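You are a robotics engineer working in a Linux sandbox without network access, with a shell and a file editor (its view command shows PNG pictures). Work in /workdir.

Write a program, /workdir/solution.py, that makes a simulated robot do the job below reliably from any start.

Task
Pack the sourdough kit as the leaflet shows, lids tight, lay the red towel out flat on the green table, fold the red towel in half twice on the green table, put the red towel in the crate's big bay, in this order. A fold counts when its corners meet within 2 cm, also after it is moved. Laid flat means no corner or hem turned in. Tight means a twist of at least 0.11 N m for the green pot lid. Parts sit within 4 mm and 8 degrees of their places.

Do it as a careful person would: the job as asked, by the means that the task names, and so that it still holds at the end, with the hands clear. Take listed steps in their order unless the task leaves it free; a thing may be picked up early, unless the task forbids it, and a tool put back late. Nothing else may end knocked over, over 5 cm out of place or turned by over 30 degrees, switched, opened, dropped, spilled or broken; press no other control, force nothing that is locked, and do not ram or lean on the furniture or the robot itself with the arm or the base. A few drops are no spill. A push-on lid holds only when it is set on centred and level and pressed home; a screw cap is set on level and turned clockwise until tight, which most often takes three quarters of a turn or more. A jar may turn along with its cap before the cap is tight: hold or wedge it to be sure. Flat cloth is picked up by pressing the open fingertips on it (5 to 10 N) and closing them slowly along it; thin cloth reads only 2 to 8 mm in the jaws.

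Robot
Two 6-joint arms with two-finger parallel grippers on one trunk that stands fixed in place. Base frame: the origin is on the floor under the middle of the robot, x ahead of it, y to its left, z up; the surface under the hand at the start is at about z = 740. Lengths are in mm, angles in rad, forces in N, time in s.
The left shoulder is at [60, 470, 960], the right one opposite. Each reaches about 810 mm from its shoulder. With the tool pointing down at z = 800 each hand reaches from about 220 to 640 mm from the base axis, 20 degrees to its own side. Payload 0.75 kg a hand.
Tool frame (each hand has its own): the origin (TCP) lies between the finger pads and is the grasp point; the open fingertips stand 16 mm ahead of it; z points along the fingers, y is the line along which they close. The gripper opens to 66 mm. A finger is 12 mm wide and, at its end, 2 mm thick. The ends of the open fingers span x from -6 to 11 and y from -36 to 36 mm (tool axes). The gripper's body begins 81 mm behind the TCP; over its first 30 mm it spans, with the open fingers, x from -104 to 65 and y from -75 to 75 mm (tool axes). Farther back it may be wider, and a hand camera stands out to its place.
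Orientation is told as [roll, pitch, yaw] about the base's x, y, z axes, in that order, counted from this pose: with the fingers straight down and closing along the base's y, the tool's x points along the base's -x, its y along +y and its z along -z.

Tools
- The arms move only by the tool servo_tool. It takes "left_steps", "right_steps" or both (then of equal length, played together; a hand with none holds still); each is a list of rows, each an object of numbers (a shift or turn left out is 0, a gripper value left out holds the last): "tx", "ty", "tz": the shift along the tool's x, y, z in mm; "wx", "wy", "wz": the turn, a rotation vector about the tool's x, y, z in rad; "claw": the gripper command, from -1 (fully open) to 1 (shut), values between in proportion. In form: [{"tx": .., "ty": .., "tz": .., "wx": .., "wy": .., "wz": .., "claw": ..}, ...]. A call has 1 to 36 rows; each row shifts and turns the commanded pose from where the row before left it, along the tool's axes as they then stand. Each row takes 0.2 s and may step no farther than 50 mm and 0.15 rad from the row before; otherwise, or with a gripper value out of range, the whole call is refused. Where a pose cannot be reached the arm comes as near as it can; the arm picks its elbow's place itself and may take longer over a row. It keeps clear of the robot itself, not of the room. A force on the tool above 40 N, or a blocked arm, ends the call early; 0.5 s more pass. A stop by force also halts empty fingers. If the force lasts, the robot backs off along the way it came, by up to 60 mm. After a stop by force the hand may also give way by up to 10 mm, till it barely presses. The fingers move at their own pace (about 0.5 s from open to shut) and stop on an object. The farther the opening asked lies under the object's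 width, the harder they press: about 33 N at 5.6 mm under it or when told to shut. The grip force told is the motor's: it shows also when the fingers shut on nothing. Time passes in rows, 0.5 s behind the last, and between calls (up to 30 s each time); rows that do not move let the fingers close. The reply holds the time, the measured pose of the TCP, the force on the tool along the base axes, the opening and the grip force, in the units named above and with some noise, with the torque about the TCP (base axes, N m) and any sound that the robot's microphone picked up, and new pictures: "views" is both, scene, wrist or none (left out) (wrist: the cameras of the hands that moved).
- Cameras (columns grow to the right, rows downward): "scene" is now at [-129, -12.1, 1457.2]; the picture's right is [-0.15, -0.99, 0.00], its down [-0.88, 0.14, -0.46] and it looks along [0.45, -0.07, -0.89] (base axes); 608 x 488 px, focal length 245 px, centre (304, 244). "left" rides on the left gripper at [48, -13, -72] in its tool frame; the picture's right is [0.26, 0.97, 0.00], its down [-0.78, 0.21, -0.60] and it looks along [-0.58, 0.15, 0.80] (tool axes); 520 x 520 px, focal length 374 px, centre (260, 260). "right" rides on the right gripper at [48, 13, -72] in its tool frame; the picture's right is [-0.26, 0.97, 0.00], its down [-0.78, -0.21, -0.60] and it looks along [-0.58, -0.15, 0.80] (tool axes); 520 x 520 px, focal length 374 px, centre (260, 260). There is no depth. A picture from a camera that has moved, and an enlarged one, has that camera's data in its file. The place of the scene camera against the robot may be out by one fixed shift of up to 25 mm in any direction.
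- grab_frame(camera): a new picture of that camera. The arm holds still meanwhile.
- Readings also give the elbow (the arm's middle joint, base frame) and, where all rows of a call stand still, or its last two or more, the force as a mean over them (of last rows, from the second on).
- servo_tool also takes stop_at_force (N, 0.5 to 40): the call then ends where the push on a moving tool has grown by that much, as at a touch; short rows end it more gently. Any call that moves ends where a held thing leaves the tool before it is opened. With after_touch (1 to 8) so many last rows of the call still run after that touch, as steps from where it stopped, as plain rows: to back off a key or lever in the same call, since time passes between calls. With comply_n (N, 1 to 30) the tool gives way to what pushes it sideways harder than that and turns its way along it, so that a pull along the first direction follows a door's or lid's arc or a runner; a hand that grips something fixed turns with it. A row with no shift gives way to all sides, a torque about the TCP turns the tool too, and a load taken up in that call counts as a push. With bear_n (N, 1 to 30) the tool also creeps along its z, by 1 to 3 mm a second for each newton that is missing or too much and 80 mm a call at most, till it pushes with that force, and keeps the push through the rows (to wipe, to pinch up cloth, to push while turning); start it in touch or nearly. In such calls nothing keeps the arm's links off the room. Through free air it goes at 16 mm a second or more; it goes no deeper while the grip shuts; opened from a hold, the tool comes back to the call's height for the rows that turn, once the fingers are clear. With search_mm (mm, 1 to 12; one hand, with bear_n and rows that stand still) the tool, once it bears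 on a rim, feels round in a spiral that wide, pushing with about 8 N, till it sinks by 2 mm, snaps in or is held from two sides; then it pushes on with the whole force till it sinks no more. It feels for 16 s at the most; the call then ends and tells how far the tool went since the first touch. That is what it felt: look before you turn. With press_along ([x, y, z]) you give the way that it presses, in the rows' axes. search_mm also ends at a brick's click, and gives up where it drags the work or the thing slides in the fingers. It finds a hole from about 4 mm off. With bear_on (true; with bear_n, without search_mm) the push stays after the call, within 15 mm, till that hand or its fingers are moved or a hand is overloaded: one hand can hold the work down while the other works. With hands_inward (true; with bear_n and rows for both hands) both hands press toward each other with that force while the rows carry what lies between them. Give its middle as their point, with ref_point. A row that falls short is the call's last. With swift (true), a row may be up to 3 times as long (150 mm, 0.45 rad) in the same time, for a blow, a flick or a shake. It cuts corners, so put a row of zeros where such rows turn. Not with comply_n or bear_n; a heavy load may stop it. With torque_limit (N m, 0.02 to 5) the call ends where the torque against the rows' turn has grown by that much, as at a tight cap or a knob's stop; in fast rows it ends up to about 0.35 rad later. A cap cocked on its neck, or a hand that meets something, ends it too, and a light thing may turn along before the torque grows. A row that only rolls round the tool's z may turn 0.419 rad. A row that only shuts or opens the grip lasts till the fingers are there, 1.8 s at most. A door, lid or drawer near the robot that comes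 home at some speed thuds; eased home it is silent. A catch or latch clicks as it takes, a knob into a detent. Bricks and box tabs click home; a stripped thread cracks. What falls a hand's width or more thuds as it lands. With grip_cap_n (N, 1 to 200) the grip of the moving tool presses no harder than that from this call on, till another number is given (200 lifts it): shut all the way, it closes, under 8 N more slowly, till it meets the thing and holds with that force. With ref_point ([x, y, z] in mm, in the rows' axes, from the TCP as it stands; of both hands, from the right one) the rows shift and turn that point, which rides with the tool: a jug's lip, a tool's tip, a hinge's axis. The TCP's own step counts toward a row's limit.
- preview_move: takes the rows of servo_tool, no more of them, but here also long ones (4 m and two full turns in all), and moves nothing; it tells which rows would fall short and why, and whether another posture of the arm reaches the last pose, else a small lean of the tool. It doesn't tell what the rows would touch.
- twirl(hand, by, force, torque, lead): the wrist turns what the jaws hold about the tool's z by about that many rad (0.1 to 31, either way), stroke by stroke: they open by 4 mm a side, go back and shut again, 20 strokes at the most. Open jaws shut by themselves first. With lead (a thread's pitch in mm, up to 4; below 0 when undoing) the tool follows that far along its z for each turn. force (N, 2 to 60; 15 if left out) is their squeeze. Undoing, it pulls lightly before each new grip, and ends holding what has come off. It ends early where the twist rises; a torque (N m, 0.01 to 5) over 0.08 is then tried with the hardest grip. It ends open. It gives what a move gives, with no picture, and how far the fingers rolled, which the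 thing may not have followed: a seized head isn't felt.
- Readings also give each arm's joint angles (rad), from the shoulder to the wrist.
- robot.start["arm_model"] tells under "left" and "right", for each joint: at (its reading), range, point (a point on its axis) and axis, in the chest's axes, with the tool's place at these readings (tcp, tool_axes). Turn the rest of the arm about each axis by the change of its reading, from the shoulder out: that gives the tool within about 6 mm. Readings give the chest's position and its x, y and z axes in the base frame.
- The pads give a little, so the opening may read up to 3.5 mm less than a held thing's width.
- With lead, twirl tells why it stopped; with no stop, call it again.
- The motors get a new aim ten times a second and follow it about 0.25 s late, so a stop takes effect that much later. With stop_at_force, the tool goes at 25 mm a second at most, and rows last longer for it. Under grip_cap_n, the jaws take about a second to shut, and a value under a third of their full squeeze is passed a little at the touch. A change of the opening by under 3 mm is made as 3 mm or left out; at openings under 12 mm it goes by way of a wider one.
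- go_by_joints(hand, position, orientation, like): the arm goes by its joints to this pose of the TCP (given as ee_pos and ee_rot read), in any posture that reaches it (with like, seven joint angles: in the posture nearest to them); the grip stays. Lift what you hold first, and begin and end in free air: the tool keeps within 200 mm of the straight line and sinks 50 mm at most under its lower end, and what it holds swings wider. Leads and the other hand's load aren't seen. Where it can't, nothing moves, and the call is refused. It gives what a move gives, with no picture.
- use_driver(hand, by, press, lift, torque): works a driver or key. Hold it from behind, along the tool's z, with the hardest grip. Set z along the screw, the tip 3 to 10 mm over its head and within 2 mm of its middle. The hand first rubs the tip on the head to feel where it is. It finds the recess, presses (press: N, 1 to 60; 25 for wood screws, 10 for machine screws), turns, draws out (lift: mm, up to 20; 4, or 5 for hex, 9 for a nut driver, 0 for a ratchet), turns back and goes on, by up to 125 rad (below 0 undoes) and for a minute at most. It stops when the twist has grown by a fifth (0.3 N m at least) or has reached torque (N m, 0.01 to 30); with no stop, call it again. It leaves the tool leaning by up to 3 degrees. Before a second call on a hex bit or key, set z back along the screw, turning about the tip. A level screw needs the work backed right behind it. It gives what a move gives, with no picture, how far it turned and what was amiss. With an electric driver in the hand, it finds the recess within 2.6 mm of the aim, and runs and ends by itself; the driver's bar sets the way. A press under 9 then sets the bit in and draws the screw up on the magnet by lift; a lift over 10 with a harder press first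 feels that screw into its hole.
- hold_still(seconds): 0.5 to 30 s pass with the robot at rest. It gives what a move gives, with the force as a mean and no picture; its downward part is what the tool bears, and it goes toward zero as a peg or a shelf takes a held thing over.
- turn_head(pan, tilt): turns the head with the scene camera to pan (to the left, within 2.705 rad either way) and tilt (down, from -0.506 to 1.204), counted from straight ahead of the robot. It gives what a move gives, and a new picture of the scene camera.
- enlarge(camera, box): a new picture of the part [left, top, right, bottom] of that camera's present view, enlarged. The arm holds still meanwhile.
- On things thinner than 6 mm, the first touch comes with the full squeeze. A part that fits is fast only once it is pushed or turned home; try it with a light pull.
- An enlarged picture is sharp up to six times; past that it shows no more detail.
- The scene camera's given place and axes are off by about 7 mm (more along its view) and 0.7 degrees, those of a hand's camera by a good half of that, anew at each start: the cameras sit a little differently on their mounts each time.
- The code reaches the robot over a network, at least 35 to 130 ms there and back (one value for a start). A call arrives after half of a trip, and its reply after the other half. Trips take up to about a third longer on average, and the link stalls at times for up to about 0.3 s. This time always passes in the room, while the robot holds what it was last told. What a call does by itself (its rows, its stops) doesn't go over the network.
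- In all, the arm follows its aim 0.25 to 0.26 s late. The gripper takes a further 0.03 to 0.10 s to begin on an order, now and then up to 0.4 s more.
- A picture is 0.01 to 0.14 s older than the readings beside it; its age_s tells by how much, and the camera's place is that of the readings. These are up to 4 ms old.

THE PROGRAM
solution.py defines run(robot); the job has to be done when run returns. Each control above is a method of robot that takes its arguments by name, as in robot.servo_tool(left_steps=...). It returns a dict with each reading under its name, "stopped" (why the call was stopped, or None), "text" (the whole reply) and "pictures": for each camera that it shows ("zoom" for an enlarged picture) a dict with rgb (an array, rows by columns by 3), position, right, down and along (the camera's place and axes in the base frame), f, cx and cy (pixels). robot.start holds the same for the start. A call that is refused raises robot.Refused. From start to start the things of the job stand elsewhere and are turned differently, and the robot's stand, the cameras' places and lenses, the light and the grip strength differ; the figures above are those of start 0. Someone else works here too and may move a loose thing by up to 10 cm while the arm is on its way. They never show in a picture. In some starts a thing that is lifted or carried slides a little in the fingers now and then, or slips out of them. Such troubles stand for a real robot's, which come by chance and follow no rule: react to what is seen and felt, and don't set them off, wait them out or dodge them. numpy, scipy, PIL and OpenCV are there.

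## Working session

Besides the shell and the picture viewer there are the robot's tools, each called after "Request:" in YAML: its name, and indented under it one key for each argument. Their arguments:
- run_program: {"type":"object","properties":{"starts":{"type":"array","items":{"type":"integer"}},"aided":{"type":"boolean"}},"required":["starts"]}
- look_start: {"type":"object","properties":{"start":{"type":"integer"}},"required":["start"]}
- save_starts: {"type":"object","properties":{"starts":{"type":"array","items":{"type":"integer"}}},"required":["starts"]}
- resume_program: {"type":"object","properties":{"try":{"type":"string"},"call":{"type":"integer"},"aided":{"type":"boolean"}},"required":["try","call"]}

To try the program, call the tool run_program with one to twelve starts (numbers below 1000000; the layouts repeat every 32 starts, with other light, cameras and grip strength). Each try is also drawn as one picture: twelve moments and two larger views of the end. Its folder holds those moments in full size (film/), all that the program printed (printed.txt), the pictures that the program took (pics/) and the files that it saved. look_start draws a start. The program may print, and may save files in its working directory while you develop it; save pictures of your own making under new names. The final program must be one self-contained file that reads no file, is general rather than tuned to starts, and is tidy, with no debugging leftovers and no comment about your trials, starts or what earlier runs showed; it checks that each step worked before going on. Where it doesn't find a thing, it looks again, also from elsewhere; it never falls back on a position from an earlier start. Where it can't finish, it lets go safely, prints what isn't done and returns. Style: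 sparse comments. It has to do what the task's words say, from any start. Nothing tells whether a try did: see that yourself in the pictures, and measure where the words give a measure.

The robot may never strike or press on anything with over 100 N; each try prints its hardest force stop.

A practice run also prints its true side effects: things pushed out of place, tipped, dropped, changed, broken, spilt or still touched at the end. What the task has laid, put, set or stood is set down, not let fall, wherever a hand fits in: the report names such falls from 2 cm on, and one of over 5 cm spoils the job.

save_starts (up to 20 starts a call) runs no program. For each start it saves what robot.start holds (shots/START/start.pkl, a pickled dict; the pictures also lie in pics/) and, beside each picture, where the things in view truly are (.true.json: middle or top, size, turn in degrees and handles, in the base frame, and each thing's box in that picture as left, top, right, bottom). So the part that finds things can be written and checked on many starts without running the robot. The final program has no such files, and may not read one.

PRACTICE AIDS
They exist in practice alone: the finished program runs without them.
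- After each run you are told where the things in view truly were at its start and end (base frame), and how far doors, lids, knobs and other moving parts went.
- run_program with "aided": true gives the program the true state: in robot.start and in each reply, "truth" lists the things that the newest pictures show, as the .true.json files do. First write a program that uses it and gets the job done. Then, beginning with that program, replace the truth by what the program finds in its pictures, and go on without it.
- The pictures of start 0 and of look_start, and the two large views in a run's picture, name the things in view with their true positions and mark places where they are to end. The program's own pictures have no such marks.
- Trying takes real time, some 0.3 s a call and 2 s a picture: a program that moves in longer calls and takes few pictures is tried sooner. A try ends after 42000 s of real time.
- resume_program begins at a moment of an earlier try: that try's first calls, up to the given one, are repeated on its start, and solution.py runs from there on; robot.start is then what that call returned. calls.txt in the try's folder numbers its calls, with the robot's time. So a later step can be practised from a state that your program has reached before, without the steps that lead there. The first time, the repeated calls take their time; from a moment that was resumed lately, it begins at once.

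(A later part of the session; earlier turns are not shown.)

```bash
cd /workdir && cat src/70_towel.py dev/x3.py dev/dbg.py dev/x1.py build.py ck.py
```

```text
# ---------------------------------------------------------------- the towel

LONG, SHORT = 395.0, 335.0
GAPE = 38.0
Tip = collections.namedtuple('Tip', 'point out angle')


class Outline:
    """The towel's outline in a scene picture, cast on the table, and its pointed places."""

    def __init__(self, view, z=TABLE + 2):
        red = morph(view.tint('red') > 0.5, cv2.MORPH_OPEN, 1)
        pale = (view.tint('table') < 0.3) & (view.rgb[..., 1] > 0.9 * np.median(view.rgb[..., 1]))
        patches = blobs(morph(red | pale & morph(red, cv2.MORPH_CLOSE, 14), cv2.MORPH_CLOSE, 4), 3000)
        if not patches:
            raise Trouble('the towel is not in view')
        pixels = max(cv2.findContours(np.uint8(patches[0]), cv2.RETR_EXTERNAL, cv2.CHAIN_APPROX_NONE)[0], key=len)
        points = ndimage.gaussian_filter1d(view.onto(pixels[:, 0], z), 1.5, axis=0, mode='wrap')
        run = np.r_[0, np.cumsum(norm(np.diff(points, axis=0), axis=1))]
        self.points = np.stack([np.interp(np.arange(0, run[-1], 2.0), run, column) for column in points.T], 1)
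        self.area = cv2.contourArea(np.float32(self.points[:, :2]))
        before, after = (unit(np.roll(self.points, 18 * way, 0) - np.roll(self.points, 3 * way, 0)) for way in (1, -1))
        angles = np.arctan2(np.cross(after, before)[:, 2], (before * after).sum(1)) % (2 * np.pi)
        bulge = self.points - ndimage.gaussian_filter1d(self.points, 8, axis=0, mode='wrap')
        height = norm(bulge, axis=1) * (angles < 140 * DEG)
        peaks = (height > 2) & (height == ndimage.maximum_filter1d(height, 25, mode='wrap'))
        self.tips = [Tip(self.points[k], -unit(before[k] + after[k]), angles[k]) for k in np.flatnonzero(peaks)]
        show_outline(view, self)  #DBG

    def extreme(self, way):
        """The tip that sticks out farthest that way."""
        point = self.points[(self.points @ way).argmax()]
        close = self.points[norm(self.points - point, axis=1) < 45]
        return min([tip for tip in self.tips if norm(tip.point - point) < 25]
                   + [Tip(point, unit(point - close.mean(0)), np.pi)], key=lambda tip: tip.angle)

    def corners(self):
        """Near right, far right, far left and near left, from a line fitted to each side."""
        box = np.c_[cv2.boxPoints(cv2.minAreaRect(np.float32(self.points[:, :2]))), self.points[:4, 2]]
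        box = box[np.argsort([bearing(corner - box.mean(0)) for corner in box])]
        lines = []
        for a, b in zip(np.roll(box, 1, 0), box):
            along, inward = unit(b - a), np.cross(Z, unit(b - a))
            s, depth = (self.points - a) @ along, (self.points - a) @ inward
            near = (np.abs(s / norm(b - a) - 0.5) < 0.42) & (depth < 0.4 * depth.max())
            slope, offset = np.polyfit(s[near], depth[near], 1) if near.sum() > 5 else (0, 0)
            normal = inward - slope * along
            lines.append(np.r_[normal[:2], -offset - normal @ a])
        meets = np.cross(lines, np.roll(lines, -1, 0))
        return np.c_[meets[:, :2] / meets[:, 2:], box[:, 2]]

    def flaw(self):
        """How far it strays from a four-sided shape."""
        corners = self.corners()
        sides = np.vstack([np.linspace(a, b, 30) for a, b in zip(np.roll(corners, 1, 0), corners)])
        return cKDTree(self.points).query(sides)[0].max()

    def long_side(self, way):
        """The square corners (left, right) at the ends of the side that faces that way along x, if it is a long one."""
        a, b = (self.extreme(unit([way, side, 0])) for side in (1, -1))
        if all(55 * DEG < tip.angle < 115 * DEG for tip in (a, b)) and a.point[1] - b.point[1] > 250 and a.out @ b.out > -0.6:
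            return (a, b) if 0.89 * LONG < norm(a.point - b.point) < 1.05 * LONG else None


def reaching(arm, point, yaw, toward, least=0):
    """The tool pose with the fingertips at the point, leaning toward that bearing as little as it can."""
    options = []
    for lean in range(least, 85, 3):
        R = spin(lean * DEG * np.cross(heading(toward), Z)) @ downward(yaw)
        T = pose(point - R @ TIP, R)
        options.append((max(arm.strain(T), 0.6), T))
    return min(options, key=first)[1]


def limb(arm, T):
    """Points of the hand and the forearm."""
    q = arm.joints(T)
    elbow = arm.shoulder + spin(q[0] * Z) @ spin(q[1] * Y) @ UPPER
    core = np.vstack([np.linspace(carry(T, -110 * Z), wrist(T), 4), np.linspace(wrist(T), elbow, 10)])
    return np.vstack([carry(T, hand_points(GAPE))] + [core + 35 * way for way in (X, Y, Z, -X, -Y, -Z)])


class Folder:
    """Works in a lane of the table between the crate and the table's left end."""

    def __init__(self, rig, scene):
        self.rig, self.scene = rig, scene
        self.origin = np.array([max(scene.table.foot[0] - 320, 295),
                                max(carry(scene.crate.T, CRATE_CORNERS)[:, 1].max() + 245, 30), TABLE])
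        self.yaws = {}  # of the hands that hold the towel, the latest last

    def look(self):
        return Outline(self.rig.overview(self.origin + [[-50, -400, 0], [-50, 400, 0], [480, 0, 0]], 1040))

    def place(self, arm):
        return carry(arm.tool, TIP) - self.origin

    def span(self):
        places = [self.place(arm) for arm in self.yaws]
        return norm(places[0] - places[-1])

    def abreast(self, x, span, z):
        return {arm: np.array([x, arm.sign * span / 2, z]) for arm in self.yaws}

    def move(self, *legs, speed=210.0, least=0, rest=0):
        """Takes the fingertips that hold the towel through points of the lane."""
        legs = [{arm: reaching(arm, self.origin + point, self.yaws[arm], arm.radial(self.origin + point), least)
                 for arm, point in leg.items()} for leg in legs]
        arrived = self.rig.go(*legs, speed=speed, rest=rest, touching=len(legs[0]) > 1)
        log('  moved', arrived, [(arm.side, arm.miss(T), arm.width, int(180 - tilt(T) / DEG), self.rig.reply[arm.side + '_ft_force']) for arm, T in legs[-1].items()])  #DBG
        if any(arm.width < 0.8 for arm in self.yaws):
            raise Trouble('the towel slipped out of the fingers')

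    def pinching(self, arm, point, yaw, play=60):
        """The cost, the yaw and the tool pose of the best pinch at the point that closes about square to the yaw."""
        relief, options = Relief(self.scene, 'towel'), []
        others = [cKDTree(limb(other, other.tool)) for other in self.yaws if other is not arm]
        for half, off in itertools.product((0, 180), range(-play, play + 1, 10)):
            turned = yaw + (half + off) * DEG
            T = reaching(arm, point * (1, 1, 0) + (TABLE + 2) * Z, turned, turned)
            cost = relief.cost(arm, T, hand_points(GAPE), 45) / 3 + abs(off) + (180 - tilt(T) / DEG) / 2
            if cost < np.inf and any(other.query(limb(arm, T))[0].min() < 20 for other in others):
                cost = np.inf
            options.append((cost + 15 * abs(wrap(turned - arm.radial(point))), turned, T))
        return min(options, key=first)

    def pinch(self, arm, point, yaw, play=0, gape=GAPE, force=9):
        cost, yaw, T = self.pinching(arm, point, yaw, play)
        if cost == np.inf:
            raise Trouble('the towel cannot be reached')
        arm.grip(gape)
        Relief(self.scene, 'towel').travel(arm, shifted(T, 45 * Z), 1)
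        arm.go(shifted(T, 10 * Z), speed=70)
        arm.aim = arm.tool
        arm.press(force, T)
        arm.grip(0, 6)
        log('pinch', arm.side, point, 'yaw %.0f lean %.0f' % (wrap(yaw) / DEG, 180 - tilt(T) / DEG), arm.miss(T), arm.width, self.rig.reply[arm.side + '_ft_force'])  #DBG
        arm.go(shifted(T, 8 * Z), speed=60)
        if arm.width < 0.8:
            raise Trouble('the fingers missed the towel')
        self.yaws[arm] = yaw

    def set_down(self, arms):
        """Opens the fingers while they bear on the table, which smooths the pleat out again."""
        self.move({arm: self.place(arm) * (1, 1, 0) + 10 * Z for arm in arms}, speed=150)
        for arm in arms:
            arm.aim = arm.tool
            arm.press(6, shifted(arm.tool, (2 - self.place(arm)[2]) * Z))
        self.let_go(arms)

    def let_go(self, arms, opening=GAPE, way=0 * Z):
        for arm in arms:
            self.yaws.pop(arm, None)
        rows = [{'claw': float(1 - 2 * width / OPEN)} for width in np.linspace(12, opening, 4)]
        self.rig.call('servo_tool', **{arm.side + '_steps': rows for arm in arms})
        self.rig.go(*[{arm: shifted(arm.tool, by) for arm in arms} for by in (14 * way + 10 * Z, 30 * way + 45 * Z)], speed=100)
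        self.rig.park(arms)

    def stretch(self, x, z, span, least=0):
        """Moves the hands apart till the towel holds them back."""
        while span < 520:
            self.move(self.abreast(x, span, z), least=least)
            if self.span() < span - 8:
                break
            span += 16
        log('span', span, self.span())  #DBG
        return self.span() + 2

    def trail(self):
        """Lets the towel hang and lays it down with its lowest part toward the robot; returns the span of the hands."""
        alone = len(self.yaws) == 1
        span, height = (140, 550) if alone else (self.span(), 450)
        self.move({arm: self.place(arm) * (1, 1, 0) + max(self.place(a)[2] for a in self.yaws) * Z + 60 * Z for arm in self.yaws}, least=20)
        self.yaws = {arm: -arm.sign * 40 * DEG for arm in self.yaws}
        self.move(self.abreast(150, span, height), rest=4)
        if not alone:
            span = self.stretch(150, height, span + 16)
        snap(self.rig, 'hang')  #DBG
        eye, shadow = self.rig.head.eye - self.origin, self.look().extreme(-X).point - self.origin
        length = np.clip(height - eye[2] * (shadow[0] - 150) / (shadow[0] - eye[0]), 180, height - 25)
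        log('length', length)  #DBG
        legs = [self.abreast(x, span, max(length + z, 20)) for x, z in ((-60, 40), (-50, 15), (110, -65), (290, -290))]
        if alone:
            for leg, aside in zip(legs, (0, 0, 40, 130)):
                for arm, point in leg.items():
                    point[1] = arm.sign * aside - self.origin[1]
        self.move(legs[0], rest=1)
        self.move(*legs[1:], speed=160, least=30)
        return span

    def regrip(self, outline, span):
        """One hand takes a trailing corner; best one that shares a long side with the other hand's."""
        nearest, options = outline.extreme(-X), []
        for arm, keeper in itertools.permutations(self.rig.arms):
            for tip in outline.tips + [nearest] if keeper in self.yaws else ():
                behind = tip.point[0] - nearest.point[0]
                if behind < 90:
                    apart = norm(tip.point - self.origin - self.place(keeper))
                    cost = (self.pinching(arm, tip.point - 28 * tip.out, bearing(tip.out))[0] / 2 + behind / 2
                            + max(tip.angle / DEG - 100, 0) + max(LONG - 25 - apart, 0) / 2
                            + (keeper is not list(self.yaws)[-1]) * (10 if span > LONG else 80))
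                    options.append((cost, arm, tip))
        _, arm, tip = min(options, key=first)
        if arm in self.yaws:
            self.set_down([arm])
            tip = min(self.look().tips + [tip._replace(point=tip.point + 40 * Z)], key=lambda other: norm(other.point - tip.point))
        self.pinch(arm, tip.point - 28 * tip.out, bearing(tip.out), 60)

    def first_grip(self, outline):
        tips = outline.tips + [outline.extreme(way) for way in (X, Y, -X, -Y)]
        _, arm, tip = min(((self.pinching(arm, tip.point - 28 * tip.out, bearing(tip.out))[0] / 3 + tip.angle / DEG
                            - 0.3 * tip.point[1], arm, tip) for arm in self.rig.arms for tip in tips), key=first)
        self.pinch(arm, tip.point - 28 * tip.out, bearing(tip.out), 60)

    def relay(self, side, way, slant=0):
        """Lifts the towel by a long side and lays it down again, trailing the other."""
        along = unit(side[0].point - side[1].point)
        out = way * np.cross(along, Z)
        for arm, tip in zip(self.rig.arms, side):
            self.pinch(arm, tip.point - 20 * out - 22 * arm.sign * along, bearing(way * out) + way * arm.sign * slant, 40)
        self.yaws = {arm: yaw - bearing(way * out) for arm, yaw in self.yaws.items()}
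        span, middle = self.span(), SHORT / 2 - 15
        self.move({arm: self.place(arm) + 100 * Z for arm in self.yaws}, self.abreast(middle, span, SHORT + 30))
        span = self.stretch(middle, SHORT + 30, span + 4)
        self.move(self.abreast(middle - 215 * way, span, SHORT + 20), rest=2)
        snap(self.rig, 'hang')  #DBG
        self.move(*[self.abreast(middle + x * way, span, z) for x, z in ((-210, SHORT - 15), (-80, SHORT - 80), (125, 40), (SHORT / 2 - 20, 10))], speed=160)
        self.set_down(self.rig.arms)

    def recover(self):
        """Takes away the hands that hold nothing."""
        self.yaws = {arm: yaw for arm, yaw in self.yaws.items() if arm.width > 0.8}
        empty = [arm for arm in self.rig.arms if arm not in self.yaws]
        if empty:
            self.let_go(empty)

    def flatten(self):
        way, passes = -1, 0
        for _ in range(9):
            try:
                if self.yaws:
                    span = self.trail()
                    outline = self.look()
                    if len(self.yaws) == 2 and outline.long_side(-1):
                        self.set_down(self.rig.arms)
                        way = -1
                    else:
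                        self.regrip(outline, span)
                    continue
                outline = self.look()
                corners = outline.corners()
                log('flaw %.1f' % outline.flaw(), norm(corners - np.roll(corners, 1, 0), axis=1))  #DBG
                if passes >= 2 and outline.flaw() < 10:
                    return
                if outline.long_side(way):
                    self.relay(outline.long_side(way), way, SLANTS[passes % 4] * DEG)
                    way, passes = -way, passes + 1
                else:
                    self.first_grip(outline)
            except Trouble as trouble:
                log('TROUBLE', trouble)  #DBG
                self.recover()
        raise Trouble('the towel does not lie flat')

    def fold_lengthwise(self):
        """Lifts the towel by its middle line, so that both halves hang, and lays them down together."""
        corners = self.look().corners()
        ends = corners[2:].mean(0), corners[:2].mean(0)
        along = unit(ends[0] - ends[1])
        for arm, end in zip(self.rig.arms, ends):
            self.pinch(arm, end - 22 * arm.sign * along, bearing(along))
        self.yaws = {arm: -arm.sign * np.pi / 2 for arm in self.yaws}
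        span, length = self.span() + 6, SHORT / 2
        self.move(self.abreast(length, span, length - 40), self.abreast(length + 30, span, length + 40),
                  self.abreast(300, span, length + 30), rest=2)
        snap(self.rig, 'hang1')  #DBG
        self.move(*[self.abreast(x, span, z) for x, z in ((295, length), (150, length - 70), (50, 20), (30, 8))], speed=160)
        self.let_go(self.rig.arms, 22, -X)

    def fold_across(self):
        arm, corners = self.rig.left, self.look().corners()
        along = unit(corners[2:].mean(0) - corners[:2].mean(0))
        self.pinch(arm, corners.mean(0), bearing(along) - np.pi / 2)
        spot, length = self.place(arm) * (1, 1, 0), LONG / 2
        for k in range(2):
            self.move({arm: spot + (length + 50) * Z}, {arm: spot - 60 * along + (length + 35) * Z}, rest=2)
            snap(self.rig, 'hang2')  #DBG
            self.move(*[{arm: spot + x * along + z * Z} for x, z in ((-55, length + 10), (85, length - 60), (210, 20), (240, 10))], speed=160)
            snap(self.rig, 'laid2')  #DBG
        self.let_go([arm], 22, along)
def dump(rig, s):
    for part in s.parts + [s.rest]:
        if part.T is None or part.foot[1] > 430: continue
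        relief = Relief(s, part); opening = min(part.width + 24, OPEN); best = (np.inf, None, None)
        for arm in rig.arms:
            for lean in LEANS:
                R = downward(0, lean); hold = inverse(pose(max(part.height - 18, 9 if part.is_round else 13) * Z - R @ PAD, R))
                c, T = relief.best_pose(arm, part.T, hold, opening, 24 if part.is_round else 2)
                best = min(best, (c + 40 * lean, arm, T), key=first)
        c, arm, T = best
        if T is None: log('cannot dump', part.name); continue
        rig.park([a for a in rig.arms if a is not arm])
        arm.grip(opening)
        try:
            Relief(s).travel(arm, shifted(T, 40 * Z), 0); arm.go(T, speed=90); arm.grip(0)
            part.T = None
            P = np.array([380, s.table.foot[1] + arm.sign * 680, 850])
            arm.go(shifted(T, 90 * Z), pose(P, downward(arm.radial(P))), speed=240); arm.grip(OPEN)
        except Trouble as e: log('dump', e)
    rig.park()
def crowding(C): return max(carry(C, CRATE_CORNERS)[:, 1].max() + 165, 0) + max(norm((carry(C, Crate.BAY) - (60, -470, 0))[:2]) - 590, 0)
def prepare(robot):
    rig = Rig(robot); s = Scene(rig)
    s.survey(); gauge(s)
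    s.calibrate()
    p = Packer(rig, s)
    dump(rig, s)
    for _ in range(3):
        if crowding(s.crate.T) < 35: break
        try: p.drag_crate(crowding, 85)
        except Trouble as e: log('TROUBLE', e); p.let_go()
        rig.park(); s.find_crate(s.overview()); truth(s.crate)
    checkpoint(s, 'clear')
    return rig, s
def towel(rig, s):
    global SLANTS
    SLANTS = [(0, 0, 45, 30), (45, 30, 0, 0)][int(s.crate.foot[0]) % 2]
    f = Folder(rig, s); log('origin', f.origin, SLANTS)
    try:
        f.flatten(); checkpoint(s, 'flat')
        f.fold_lengthwise(); checkpoint(s, 'fold1')
        f.fold_across(); f.look(); checkpoint(s, 'fold2')
    except Trouble as e: log('TROUBLE', e)
def run(robot):
    towel(*(restore(robot)[:2] if 'STATE' in globals() else prepare(robot)))
def draw(view, things, others=(), scale=1):
    I = cv2.resize(np.uint8(view.rgb[..., ::-1] * (0.6 + 0.4 * view.clear[..., None])), None, fx=scale, fy=scale, interpolation=cv2.INTER_CUBIC)
    for t in things:
        if t.T is None: continue
        P, u, n = trace(view, t, others)
        if len(P) < 2: continue
        o, s = probe(view, t.tint, u, n, 2)
        for a, oo, ss in zip(u, o, s):
            cv2.circle(I, tuple(int(x) for x in ((a + .5) * scale - .5) * 16), 14, (255, 255, 0) if ss > .3 and abs(oo) < 1.5 else (0, 0, 255), -1, cv2.LINE_AA, 4)
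    return I


import sys as _sys, pickle as _pickle, time as _time, os as _os
np.set_printoptions(precision=1, suppress=True, linewidth=220)
DBG = {'n': 0, 'truth': {}, 't': 0, 'out': None, 'log': None, 'offline': False, 't0': _time.time()}
TRUE_NAMES = {'crate': 'sourdough kit crate', 'green pot': 'starter pot', 'yellow pot': 'flour pot', 'purple pot': 'seed pot', 'blue pot': 'salt pot', 'brush': 'round flour brush',
              'scraper': 'small bowl scraper', 'green lid': 'green pot lid', 'yellow lid': 'yellow pot lid', 'purple lid': 'purple pot lid', 'blue lid': 'blue pot lid'}
def tw(g): return g * [1, 1, 1, 1 / DEG, 1 / DEG, 1 / DEG]
def log(*a):
    if DBG['offline']: return print(*a)
    if DBG['out'] is None: DBG['out'] = open('out.txt', 'w', buffering=1)
    print(f"{DBG['n']} {DBG['t']:.0f}s", *a, file=DBG['out'])
def record(name, k, r):
    DBG['n'] += 1; DBG['t'] = r.get('time_s', DBG['t'])
    for t in r.get('truth') or []: DBG['truth'][t['name']] = t
    if DBG['offline']: return
    if DBG['log'] is None: DBG['log'] = open('log.pkl', 'wb')
    _pickle.dump((name, k, {a: b for a, b in r.items() if a != 'pictures'}, _time.time() - DBG['t0']), DBG['log']); DBG['log'].flush()
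    odd = {a: b for a, b in r.items() if not a.startswith(('left_', 'right_', 'chest', 'head')) and 'joints allow' not in a and 'times; it has' not in a and a != 'taken' and not a.startswith(('stops so', 'stopped in')) and a not in ('pictures', 'text', 'truth', 'time_s') and b is not None}
    if odd: log('  !', name, odd)
def show(tag, view, things=(), others=()):
    if not DBG['offline']: cv2.imwrite(f"d{DBG['n']:04d}_{tag}.jpg", draw(view, things, others))
def truth(thing, raw=False):
    t = DBG['truth'].get(TRUE_NAMES.get(thing.name, thing.name))
    if raw: return log('  RAW', t)
    if t and thing.T is not None:
        log('  TRUE', thing.name, t['centre'], 'tilt', t['tilt'], 'yaw', t['yaw'], 'est-true', thing.middle - t['centre'] - DBG.get('gauge', 0), 'tilt %.1f' % (tilt(thing.T) / DEG), 'yaw %.1f' % (bearing(thing.T[:3, 0]) / DEG), {k: v for k, v in t.items() if k not in ('name', 'centre', 'size', 'yaw', 'tilt', 'foot_top_z')})
def gauge(scene):
    t = DBG['truth'].get('green table')
    if t: DBG['gauge'] = scene.table.foot - t['top']; log('gauge', DBG['gauge'])
def seated(packer, part):
    t = DBG['truth'].get(TRUE_NAMES.get(part.name, part.name)); c = DBG['truth'].get('sourdough kit crate')
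    if t and c:
        C = standing(c['centre'], bearing(packer.scene.crate.T[:3, 0]))
        log('  SEAT', part.name, np.array(t['centre']) - carry(C @ part.seat, part.height / 2 * Z), 'tilt', t['tilt'], 'yaw', t['yaw'], 'z', t['foot_top_z'], 'crate', c['centre'][:2], c['yaw'], 'F', packer.rig.reply['right_ft_force'])
def snap(rig, tag, cams=()):
    if DBG['offline']: return
    u = rig.head.project(np.array([470, 60, 830.]))
    rgb = rig.call('enlarge', camera='scene', box=[u[0] - 115, u[1] - 92, u[0] + 115, u[1] + 92])['pictures']['zoom']['rgb']
    cv2.imwrite(f"s{DBG['n']:04d}_{tag}.jpg", np.asarray(rgb)[..., ::-1])
    rig.call('grab_frame', camera='scene'); cloth(tag)
    for c in cams:
        cv2.imwrite(f"s{DBG['n']:04d}_{tag}_{c}.jpg", np.asarray(rig.call('grab_frame', camera=c)['pictures'][c]['rgb'])[..., ::-1])
def cloth(tag=''):
    t = DBG['truth'].get('red towel')
    if t: log('  CLOTH', tag, np.int32(t['own_corners']).tolist(), t['lies_open'], t['top_z'], {k: v for k, v in t.items() if k not in ('name', 'centre', 'corners', 'own_corners', 'lies_open', 'top_z', 'box')})
def show_outline(view, o):
    if DBG['offline']: return
    I = np.uint8(view.rgb[..., ::-1]).copy()
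    for p in view.project(o.points[::3]): cv2.circle(I, tuple(map(int, p)), 1, (255, 255, 0), -1)
    for t in o.tips:
        a, b = view.project(np.array([t.point, t.point + 25 * t.out]))
        cv2.line(I, tuple(map(int, a)), tuple(map(int, b)), (0, 255, 255), 2); cv2.putText(I, '%.0f' % (t.angle / DEG), tuple(map(int, b)), 0, .7, (0, 255, 255), 2)
    x = int(np.clip(view.project(o.points).mean(0)[0] - 330, 0, I.shape[1] - 660))
    cv2.imwrite(f"s{DBG['n']:04d}_look.jpg", I[:, x:x + 660])
    log('  look', 'area %.3f' % (o.area / 120000), [(np.int32(t.point[:2]).tolist(), int(t.angle / DEG)) for t in o.tips]); cloth()
def checkpoint(scene, tag, **more):
    rig = scene.rig
    st = dict(arms=[{k: v for k, v in vars(a).items() if k not in ('rig', 'load')} for a in rig.arms], head=(rig.head.T, rig.head.f, rig.head.centre + .5, rig.head.size),
              things={t.name: t.T for t in [scene.table, scene.crate, scene.rest] + scene.parts}, packed=[t.name for t in scene.packed], towel=scene.towel, leaflet=scene.leaflet, more=more, gauge=DBG.get('gauge', 0))
    _pickle.dump(st, open(f"ck_{DBG['n']:04d}_{tag}.pkl", 'wb')); log('CHECKPOINT', tag)
def restore(robot):
    import base64, zlib
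    st = _pickle.loads(zlib.decompress(base64.b64decode(STATE)))
    rig = Rig.__new__(Rig); rig.robot, rig.reply, rig.sounds = robot, robot.start, ''
    rig.arms = rig.left, rig.right = Arm.__new__(Arm), Arm.__new__(Arm)
    for a, d in zip(rig.arms, st['arms']): vars(a).update(d, rig=rig, load=None)
    T, f, c, size = st['head']; rig.head = View(np.zeros((size[1], size[0], 3)), T, f, c)
    rig.call('hold_still', seconds=0.5)
    s = Scene(rig)
    for t in [s.table, s.crate, s.rest] + s.parts: t.T = st['things'][t.name]
    s.packed = [t for t in s.parts if t.name in st['packed']]; s.towel, s.leaflet = st['towel'], st['leaflet']; DBG['gauge'] = st['gauge']
    return rig, s, st['more']
def run(robot):
    rig = Rig(robot); s = Scene(rig)
    s.survey(); gauge(s)
    s.calibrate()
    p = Packer(rig, s)
    p.pack()
    log('END', [t.name for t in s.packed])
import sys,glob,re
# build.py [final] [extra files...]
args=sys.argv[1:]; final='final' in args; extra=[a for a in args if a.endswith('.py')]
out=next((a[2:] for a in args if a.startswith('o=')),'solution.py')
parts=[open(f).read().rstrip('\n') for f in sorted(glob.glob('/workdir/src/*.py'))]
s='\n\n\n'.join(parts)+'\n'
if final: s=''.join(l for l in s.splitlines(True) if '#DBG' not in l)
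else: s+='\n\n'+open('/workdir/dev/dbg.py').read()+''.join('\n\n'+open(f).read() for f in extra)
open(out,'w').write(s); compile(s,out,'exec')
# ck.py rundir call : state after that call of the try's own log
import sys,zlib,base64
exec(open('/workdir/dev/lib.py').read())
d,n=sys.argv[1],int(sys.argv[2])
f=max(f for f in glob.glob(f'runs/{d}/ck_*.pkl') if int(os.path.basename(f)[3:7])<=n); n0=int(os.path.basename(f)[3:7])
st=pickle.load(open(f,'rb'))
for name,k,r,_ in list(stream(d))[n0:n]:
    for a in st['arms']:
        rows=k.get(a['side']+'_steps',[])
        for row in rows: a['command']=a['command']@nudged(pose(),np.array([row.get(x,0) for x in ROW_KEYS],float))
        if rows and ('bear_n' in k or r['stopped']): a['command']=reading(r,a['side']); a['bias']=np.zeros(6)
open('/workdir/dev/state.py','w').write('STATE = %r\n'%base64.b64encode(zlib.compress(pickle.dumps(st))))
```

```bash
cd /workdir && cat strip.py dev/tl.py dev/mock.py dev/t13.py dev/lib.py lay.py; ls runs/019_start0; ls shots | head -40
```

```text
import sys,cv2,numpy as np,os
# strip.py cols width files...
cols,w=int(sys.argv[1]),int(sys.argv[2]); h=int(w*.78); T=[]
for f in sys.argv[3:]:
    I=cv2.imread(f); k=min(w/I.shape[1],h/I.shape[0]); I=cv2.resize(I,None,fx=k,fy=k,interpolation=cv2.INTER_AREA)[:h,:w]
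    I=cv2.copyMakeBorder(I,0,h-I.shape[0],0,w-I.shape[1],0); cv2.putText(I,f.split('start')[-1][:-4].replace('/s0',' '),(2,12),0,.42,(255,255,255),1); T.append(I)
T+=[0*T[0]]*(-len(T)%cols)
cv2.imwrite('/workdir/v/a.png',np.vstack([np.hstack(T[i:i+cols]) for i in range(0,len(T),cols)]))
import sys,re,ast,numpy as np
# compact towel log
for d in sys.argv[1:]:
    print('==',d); on=False; last=None; mx=np.zeros(6)
    for l in open(f'/workdir/runs/{d}/out.txt'):
        on|='origin' in l
        if not on or 'moved True' in l or 'look area' in l: continue
        if 'CLOTH' in l:
            c=np.array(ast.literal_eval(re.search(r'\[\[.*\]\]',l).group())); last=c,l.split(']]')[1].split()[:2]
            mx=np.maximum(mx,[np.linalg.norm(c[i]-c[j]) for i,j in ((0,1),(2,3),(1,2),(0,3),(0,2),(1,3))])
            if 'hang ' in l: print('   z',c[:,2]-740,end=' ')
            elif 'CLOTH  ' not in l: print(l[:130].strip().rstrip('{}'))
            continue
        if ' pinch ' in l:
            p=np.array(re.search(r'\[(.*?)\]',l).group(1).split(),float); 
            print('\n',l.split()[0],'pinch',l.split()[3],np.int32(p[:2]),re.search('yaw.*lean \d+',l).group(),'w',l.split(']')[2].split()[0],'d',np.int32(np.linalg.norm(last[0]-p,axis=1)) if last else '',end=' ')
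        elif ' span ' in l: print('span %.0f'%float(l.split()[-1]),end=' ')
        elif ' length ' in l: print('len %.0f'%float(l.split()[-1]),end=' ')
        elif 'flaw' in l: print('\n',l.strip(),last[0].tolist(),last[1],end='')
        else: print('\n',l.strip()[:140],end=' ')
    print('\n max',np.int32(mx))
# crude towel mock: catches Python errors and reach problems.  usage: mock.py ckfile [seed]
exec(open('/workdir/dev/lib.py').read())
import base64,zlib
class Mock:
    class Refused(Exception): pass
    def __init__(s,st,seed):
        s.cmd={a['side']:a['command'].copy() for a in st['arms']}; s.w={'left':66.,'right':66.}; s.pin={}; s.t=0; s.rig=None
        n,m=13,15; s.U=np.stack(np.meshgrid(np.linspace(0,SHORT,n),np.linspace(0,LONG,m),indexing='ij'),-1).reshape(-1,2); I=np.arange(n*m).reshape(n,m)
        s.Q=np.stack([I[:-1,:-1],I[1:,:-1],I[1:,1:],I[:-1,1:]],-1).reshape(-1,4); s.E=[]
        for p in (0,1): s.E+=[(I[p:-1:2].ravel(),I[p+1::2].ravel(),1),(I[:,p:-1:2].ravel(),I[:,p+1::2].ravel(),1),(I[p:-1:2,:-1].ravel(),I[p+1::2,1:].ravel(),.5),(I[p:-1:2,1:].ravel(),I[p+1::2,:-1].ravel(),.5)]
        r=np.random.default_rng(seed); P=s.U-s.U.mean(0)
        for k in range(3*(seed>0)):
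            h=heading(r.uniform(0,7))[:2]; d=(P-P.mean(0))@h-r.uniform(10,50); P=P-2*np.maximum(d,0)[:,None]*h
        s.P=np.c_[P-P.mean(0)+(450,40),np.full(len(P),741.)]; s.start=s.reply()
    def tip(s,h):
        a=getattr(s.rig,h); return carry(a.true(backward(a.shoulder,s.read[h]),a.errors),TIP)
    def reply(s):
        s.read={}
        for h,T in s.cmd.items():
            sh=np.array([60,470 if h=='left' else -470,960.]); q=backward(sh,T); s.read[h]=forward(sh,q+2.9*weight_moments(q)/1000)[0]
            if norm(wrist(T)-sh)>612: print('  OUT OF REACH',h,T[:3,3],norm(wrist(T)-sh))
            if s.rig: s.read[h]=shifted(s.read[h],max(742-s.tip(h)[2],0)*Z)
        if len(s.pin)==2:
            d=s.tip('left')-s.tip('right'); e=max(norm(d)-norm(s.U[s.pin['left']]-s.U[s.pin['right']]),0)/2*unit(d)
            s.read={'left':shifted(s.read['left'],-e),'right':shifted(s.read['right'],e)}
        r={'stopped':None,'time_s':s.t,'pictures':{}}
        for h,T in s.read.items(): r.update({h+'_ee_pos':T[:3,3],h+'_ee_rot':Rotation.from_matrix(T[:3,:3]@downward(0).T).as_euler('xyz'),h+'_grip_width':s.w[h],h+'_ft_force':[0,0,0],h+'_ft_torque':[0,0,0]})
        return r
    def hold_still(s,seconds): return s.reply()
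    def servo_tool(s,left_steps=(),right_steps=(),**k):
        assert 0<max(len(left_steps),len(right_steps))<=36 and (not left_steps or not right_steps or len(left_steps)==len(right_steps))
        for rows in itertools.zip_longest(left_steps,right_steps,fillvalue={}):
            old={h:s.tip(h) for h in s.cmd}; s.t+=.2
            for h,row in zip(('left','right'),rows):
                s.cmd[h]=s.cmd[h]@nudged(pose(),np.array([row.get(x,0) for x in ROW_KEYS],float))
                if 'claw' in row:
                    assert abs(row['claw'])<=1; s.w[h]=(1-row['claw'])*33
                    if s.w[h]>8: s.pin.pop(h,None)
                    elif s.w[h]<1:
                        d=norm(s.P-old[h],axis=1)
                        if d.min()<24: s.pin[h]=d.argmin(); s.w[h]=2.5
            s.reply(); new={h:s.tip(h) for h in s.cmd}
            for f in np.linspace(0,1,13)[1:] if s.pin else ():
                P0=s.P.copy(); s.P[:,2]-=4
                for _ in range(4):
                    for a,b,k in s.E:
                        d=s.P[b]-s.P[a]; l=norm(d,axis=1)[:,None]+1e-6; c=d*(1-norm(s.U[b]-s.U[a],axis=1)[:,None]/l)*k/2; s.P[a]+=c; s.P[b]-=c
                    low=s.P[:,2]<741.5; s.P[low]+=.3*(P0[low]-s.P[low])*(1,1,0)
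                    for h,i in s.pin.items():
                        p=old[h]+f*(new[h]-old[h]); d=s.P-p; s.P=p+d*np.minimum(norm(s.U-s.U[i],axis=1)/(norm(d,axis=1)+1e-6),1)[:,None]
                    s.P[:,2]=np.maximum(s.P[:,2],741)
        s.t+=.6
        return s.reply()
    def enlarge(s,camera,box):
        H=s.rig.head; k=H.size[0]/(box[2]-box[0]); c=(H.centre+.5-box[:2])*k; I=np.zeros((488,608,3),np.uint8); I[:]=80,105,89
        d=(s.P-H.eye)@H.T[:3,:3]; u=d[:,:2]/d[:,2:]*H.f*k+c-.5
        for q in s.Q: cv2.fillConvexPoly(I,cv2.convexHull(np.int32(u[q]*8)),(150,55,45),8,3)
        return {'pictures':{'zoom':{'rgb':I,'f':H.f*k,'cx':c[0],'cy':c[1]}}}
st=pickle.load(open(sys.argv[1],'rb')); STATE=base64.b64encode(zlib.compress(pickle.dumps(st)))
exec(open('/workdir/dev/x3.py').read()); snap=checkpoint=lambda *a,**k:None
def show_outline(v,o): print('  look',[(np.int32(t.point[:2]).tolist(),int(t.angle/DEG)) for t in o.tips])
robot=Mock(st,int(sys.argv[2])); rig,s,_=restore(robot); robot.rig=rig
towel(rig,s); print('time',robot.t)
exec(open('/workdir/dev/lib.py').read())
import lay
class Fake:
    def __init__(s,i): s.start=pickle.load(open(f'/workdir/shots/{i}/start.pkl','rb'))
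def world(i):
    rig=Rig(Fake(i)); s=Scene(rig); T=lay.truth(i)
    s.table.T=standing(T.get('green table',{'top':[600,-70]})['top'])
    for t in [s.crate,s.rest]+s.parts:
        n=TRUE_NAMES.get(t.name,t.name)
        if n in T: t.T=truthT(T[n])
    if s.rest.T is None: s.rest.T=shifted(s.scraper.T,-6*Z)
    v=vw(f'/workdir/shots/{i}/pics/000_scene.png'); s.find_clutter(v)
    patch=np.maximum(footprint(np.array(T['red towel']['corners'])),s.towel>0)>0
    s.towel=np.float32(patch*np.minimum(15+1.5*CELL*ndimage.distance_transform_edt(patch),60)); s.leaflet=0*s.towel
    return rig,s,Packer(rig,s)
if __name__=='__main__':
  log=lambda *a:None
  for i in map(int,sys.argv[1:]):
    rig,s,p=world(i); t0=time.time(); out=[i]
    for k in range(4):
        if p.crate_is_handy(): break
        try: path=p.plan_drag(p.shortfall,12)
        except Trouble as e: out.append(str(e)); break
        b=p.shortfall(s.crate.T); s.crate.T=path[-1]@inverse(path[0])@s.crate.T; g=gap(path[0],path[-1]); out.append('drag %.0f>%.0f (%.0fmm %.0fdeg)'%(b,p.shortfall(s.crate.T),norm(g[:3]),g[5]/DEG))
    r=Relief(s,s.scraper)
    out.append([round(r.best_pose(rig.left,s.scraper.T,holding_blade(l),26,2)[0],0) for l in (43,-38)])
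    out.append([round(r.best_pose(rig.right,p.seat(s.scraper),holding_blade(l),26,2)[0],0) for l in (43,-38)])
    s.packed.append(s.scraper); s.follow_crate()
    for part in s.parts[1:]*('hops' in os.environ):
        h=''
        try:
          for k in range(4):
            arm,hold,spot=p.next_hop(part); h+=arm.side[0]+'%.0f'%(180-tilt(hold)/DEG)
            if spot is None: break
            part.T=spot
        except Trouble as e: h+='FAIL'
        out.append(h); s.packed.append(part); s.follow_crate()
    print(*[str(o).replace('np.float64','') for o in out],'%.0fs'%(time.time()-t0),flush=True)
import os,sys,glob,json,pickle,time
sys.path.insert(0,'/workdir')
from mont import mont
for f in sorted(glob.glob('/workdir/src/*.py'))+['/workdir/dev/dbg.py']: exec(compile(open(f).read(),f,'exec'))
np.set_printoptions(precision=2,suppress=True,linewidth=200)
def pic(f):
    j=json.load(open(f[:-4]+'.json')); j['rgb']=cv2.imread(f)[:,:,::-1].copy(); return j
def vw(f):
    j=pic(f); return View(j['rgb'],camera_pose(j),j['f'],(j['cx'],j['cy']))
def tw(g): return g*[1,1,1,1/DEG,1/DEG,1/DEG]
def reading(r,h): return pose(r[h+'_ee_pos'],Rotation.from_euler('xyz',r[h+'_ee_rot']).as_matrix()@np.diag([-1.,1,-1]))
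def truthT(t):
    if 'top' in t: return standing(t['top'])
    return standing(t['centre'],t['yaw']*DEG,t['foot_top_z'][0])
DBG['offline']=True
def stream(f):
    f=open(f if f.endswith('.pkl') else f'/workdir/runs/{f}/log.pkl','rb')
    while True:
        try: yield pickle.load(f)
        except Exception: return
import json,numpy as np,pickle
def truth(i):
    T={}
    for c in ('scene','left','right'):
        for t in json.load(open(f'shots/{i}/pics/000_{c}.true.json'))['things']: T.setdefault(t['name'],t)
    return T
if __name__=='__main__':
  for i in range(32):
    T=truth(i)
    c=T['sourdough kit crate']; w=T['red towel']; l=T.get('sourdough kit leaflet',{})
    a=np.radians(c['yaw']); ey=np.array([-np.sin(a),np.cos(a)])
    hole=np.array(c['centre'][:2])-140*ey
    print(i,'crate',c['centre'],c['yaw'],'holes',hole.round(),'dL',np.linalg.norm(hole-[60,470]).round(),'dR',np.linalg.norm(hole-[60,-470]).round(),'towel',w['centre'],w['top_z'],w['lies_open'],(np.array(w['own_corners'])-w['centre'])[:,:2].tolist(),'leaf',l.get('centre'),l.get('yaw'))
  for i in range(32):
    T=truth(i)
    print(i,[(n.split()[0][:4]+n.split()[-1][:1],*map(int,t['centre'][:2])) for n,t in T.items() if 'pot' in n or 'brush' in n or 'bowl' in n], T['small bowl scraper']['yaw'])
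  print(set(n for i in range(32) for n in truth(i)))
calls.txt
ck_0078_clear.pkl
d0010_survey.jpg
d0022_left.jpg
d0022_right.jpg
film
film.png
log.pkl
out.txt
pics
printed.txt
s0080_look.jpg
s0089_hang.jpg
s0092_look.jpg
s0096_look.jpg
s0116_hang.jpg
s0119_look.jpg
s0123_look.jpg
s0130_look.jpg
s0144_hang.jpg
s0147_look.jpg
s0151_look.jpg
s0158_look.jpg
s0170_hang.jpg
s0173_look.jpg
s0177_look.jpg
s0184_look.jpg
s0201_hang.jpg
s0208_hang.jpg
s0215_hang.jpg
s0222_hang.jpg
solution.py
0
1
10
11
12
13
14
15
16
17
18
19
2
20
21
22
23
24
25
26
27
28
29
3
30
31
4
5
6
7
8
9
```

```bash
cd /workdir && python3 dev/tl.py 019_start0 019_start2 019_start8 | cut -c1-220
```

```text
== 019_start0

 78 147s origin [295.   65.9 740. ] (45, 30, 0, 0) 
 80 147s flaw 46.2 [192.6 211.5 146.5 221.4] [[471, 8, 741], [531, -96, 743], [353, -21, 748], [348, 95, 752]] ['0.26', '801.0']
 85 pinch left [364  77] yaw -87 lean 0 w 7.9 d [127 240  99  25]    z [ 1  3  8 12] len 383 
 101 pinch right [323   5] yaw 32 lean 0 w 2.2 d [147 230  40  93] span 463    z [ 1  3  8 12] len 198 
 135 pinch right [397  54] yaw 20 lean 9 w 2.2 d [ 86 201  87  64] span 381    z [ 1  3  8 12] len 227 
 163 pinch left [396   0] yaw -6 lean 0 w 5.4 d [ 74 165  49 106] span 267    z [ 1  3  8 12] len 339 
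 189 pinch left [357 223] yaw -41 lean 0 w 2.2 d [243 363 244 129] span 488    z [ 1  3  8 12] 
 204 343s TROUBLE the towel is not in view span 492    z [ 1  3  8 12] 
 211 348s TROUBLE the towel is not in view span 496    z [ 1  3  8 12] 
 218 354s TROUBLE the towel is not in view span 498    z [ 1  3  8 12] 
 225 359s TROUBLE the towel is not in view 
 225 359s TROUBLE the towel does not lie flat 
 max [120 116 193 151 121 264]
== 019_start2

 99 165s origin [295.  67. 740.] (0, 0, 45, 30) 
 101 165s flaw 53.2 [206.7 257.4 150.7 241. ] [[470, 22, 741], [540, -83, 752], [350, -58, 741], [351, 77, 741]] ['0.29', '801.0']
 106 pinch left [349  44] yaw -90 lean 0 w 2.0 d [122 229 102  32]    z [223  88 252 528] len 431 
 122 pinch right [272 -96] yaw -4 lean 0 w 8.7 d [242  28 190 410] span 480    z [211 440 233 429] len 215 
 150 pinch left [391  69] yaw -14 lean 0 w 0.0 d [ 27 312  28 328] 
 151 247s TROUBLE the fingers missed the towel    z [207 551 225  62] len 525 
 169 pinch left [381  33] yaw -37 lean 0 w 2.9 d [231 351 245  30] span 432    z [190 461 229 432] len 284 
 198 pinch left [373  69] yaw -4 lean 0 w 2.6 d [ 28 303  22 333] span 311    z [452 466 448 127] len 293 
 222 pinch left [359 230] yaw -27 lean 0 w 8.1 d [211 386 240  42] 
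 223 372s   ! servo_tool {'stopped': 'stopped in row 1 (left hand): the held thing left the tool; the commanded pose is now the measured one' 
 223 372s TROUBLE the fingers missed the towel    z [201 547 223  62] len 525 
 241 pinch left [364  21] yaw -48 lean 0 w 7.0 d [217 354 212  30] span 466    z [199 444 274 437] len 263 
 272 pinch left [374  39] yaw -0 lean 0 w 2.3 d [ 31 307  39 339] span 302    z [447 468 128 123] len 352 
 296 pinch right [353 -93] yaw 50 lean 0 w 2.6 d [404 177  26 305] 
 297 493s TROUBLE the towel does not lie flat 
 max [354 344 355 358 450 514]
== 019_start8

 86 163s origin [295.   98.4 740. ] (45, 30, 0, 0) 
 88 163s flaw 54.6 [209.9 237.  140.4 222.5] [[431, -19, 741], [500, -116, 741], [301, -77, 741], [285, 45, 751]] ['0.27', '798.0']
 93 pinch left [294  14] yaw -56 lean 0 w 3.3 d [140 243  91  33]    z [198  94 315 536] len 437 
 109 pinch right [290  76] yaw 126 lean 12 w 7.8 d [ 68  23 224 320] span 413    z [225 467 223 457] len 242 
 138 pinch left [392 129] yaw -14 lean 0 w 2.2 d [ 26 294  21 294] span 321    z [156 465 444 131] len 380 
 163 pinch right [368   1] yaw 40 lean 0 w 4.1 d [ 23 272 355 290] span 453    z [445 238 441 211] len 226 
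 193 pinch left [385 105] yaw -5 lean 0 w 2.2 d [297  54 322  19] span 312    z [446 178 154 429] len 304 
 213 376s flaw 19.6 [388.2 303.8 332.7 295.2] [[584, -24, 747], [355, -74, 758], [334, 299, 741], [585, 250, 766]] ['0.76', '766.0']
 218 pinch left [343 270] yaw -43 lean 0 w 3.0 d [380 345  29 243] 
 224 pinch right [352 -55] yaw 47 lean 0 w 0.0 d [234  24 355 385] 
 225 403s TROUBLE the fingers missed the towel    z [ 95 231 530 245] len 480 
 243 pinch right [342 -27] yaw 64 lean 0 w 5.5 d [ 21 199 342 258] span 464    z [444 231 449 230] len 225 
 274 pinch left [399  77] yaw -15 lean 0 w 0.0 d [280  20 347  16] 
 275 488s TROUBLE the fingers missed the towel 
 278 496s TROUBLE the towel does not lie flat 
 max [318 341 373 338 481 461]/workdir/dev/tl.py:16: SyntaxWarning: invalid escape sequence '\d'
  print('\n',l.split()[0],'pinch',l.split()[3],np.int32(p[:2]),re.search('yaw.*lean \d+',l).group(),'w',l.split(']')[2].split()[0],'d',np.int32(np.linalg.norm(last[0]-p,axis=1)) if last else '',end=' ')
```

```bash
cd /workdir && python3 strip.py 5 390 $(ls runs/019_start8/s*.jpg | head -20)
```

```text
(no output)
```

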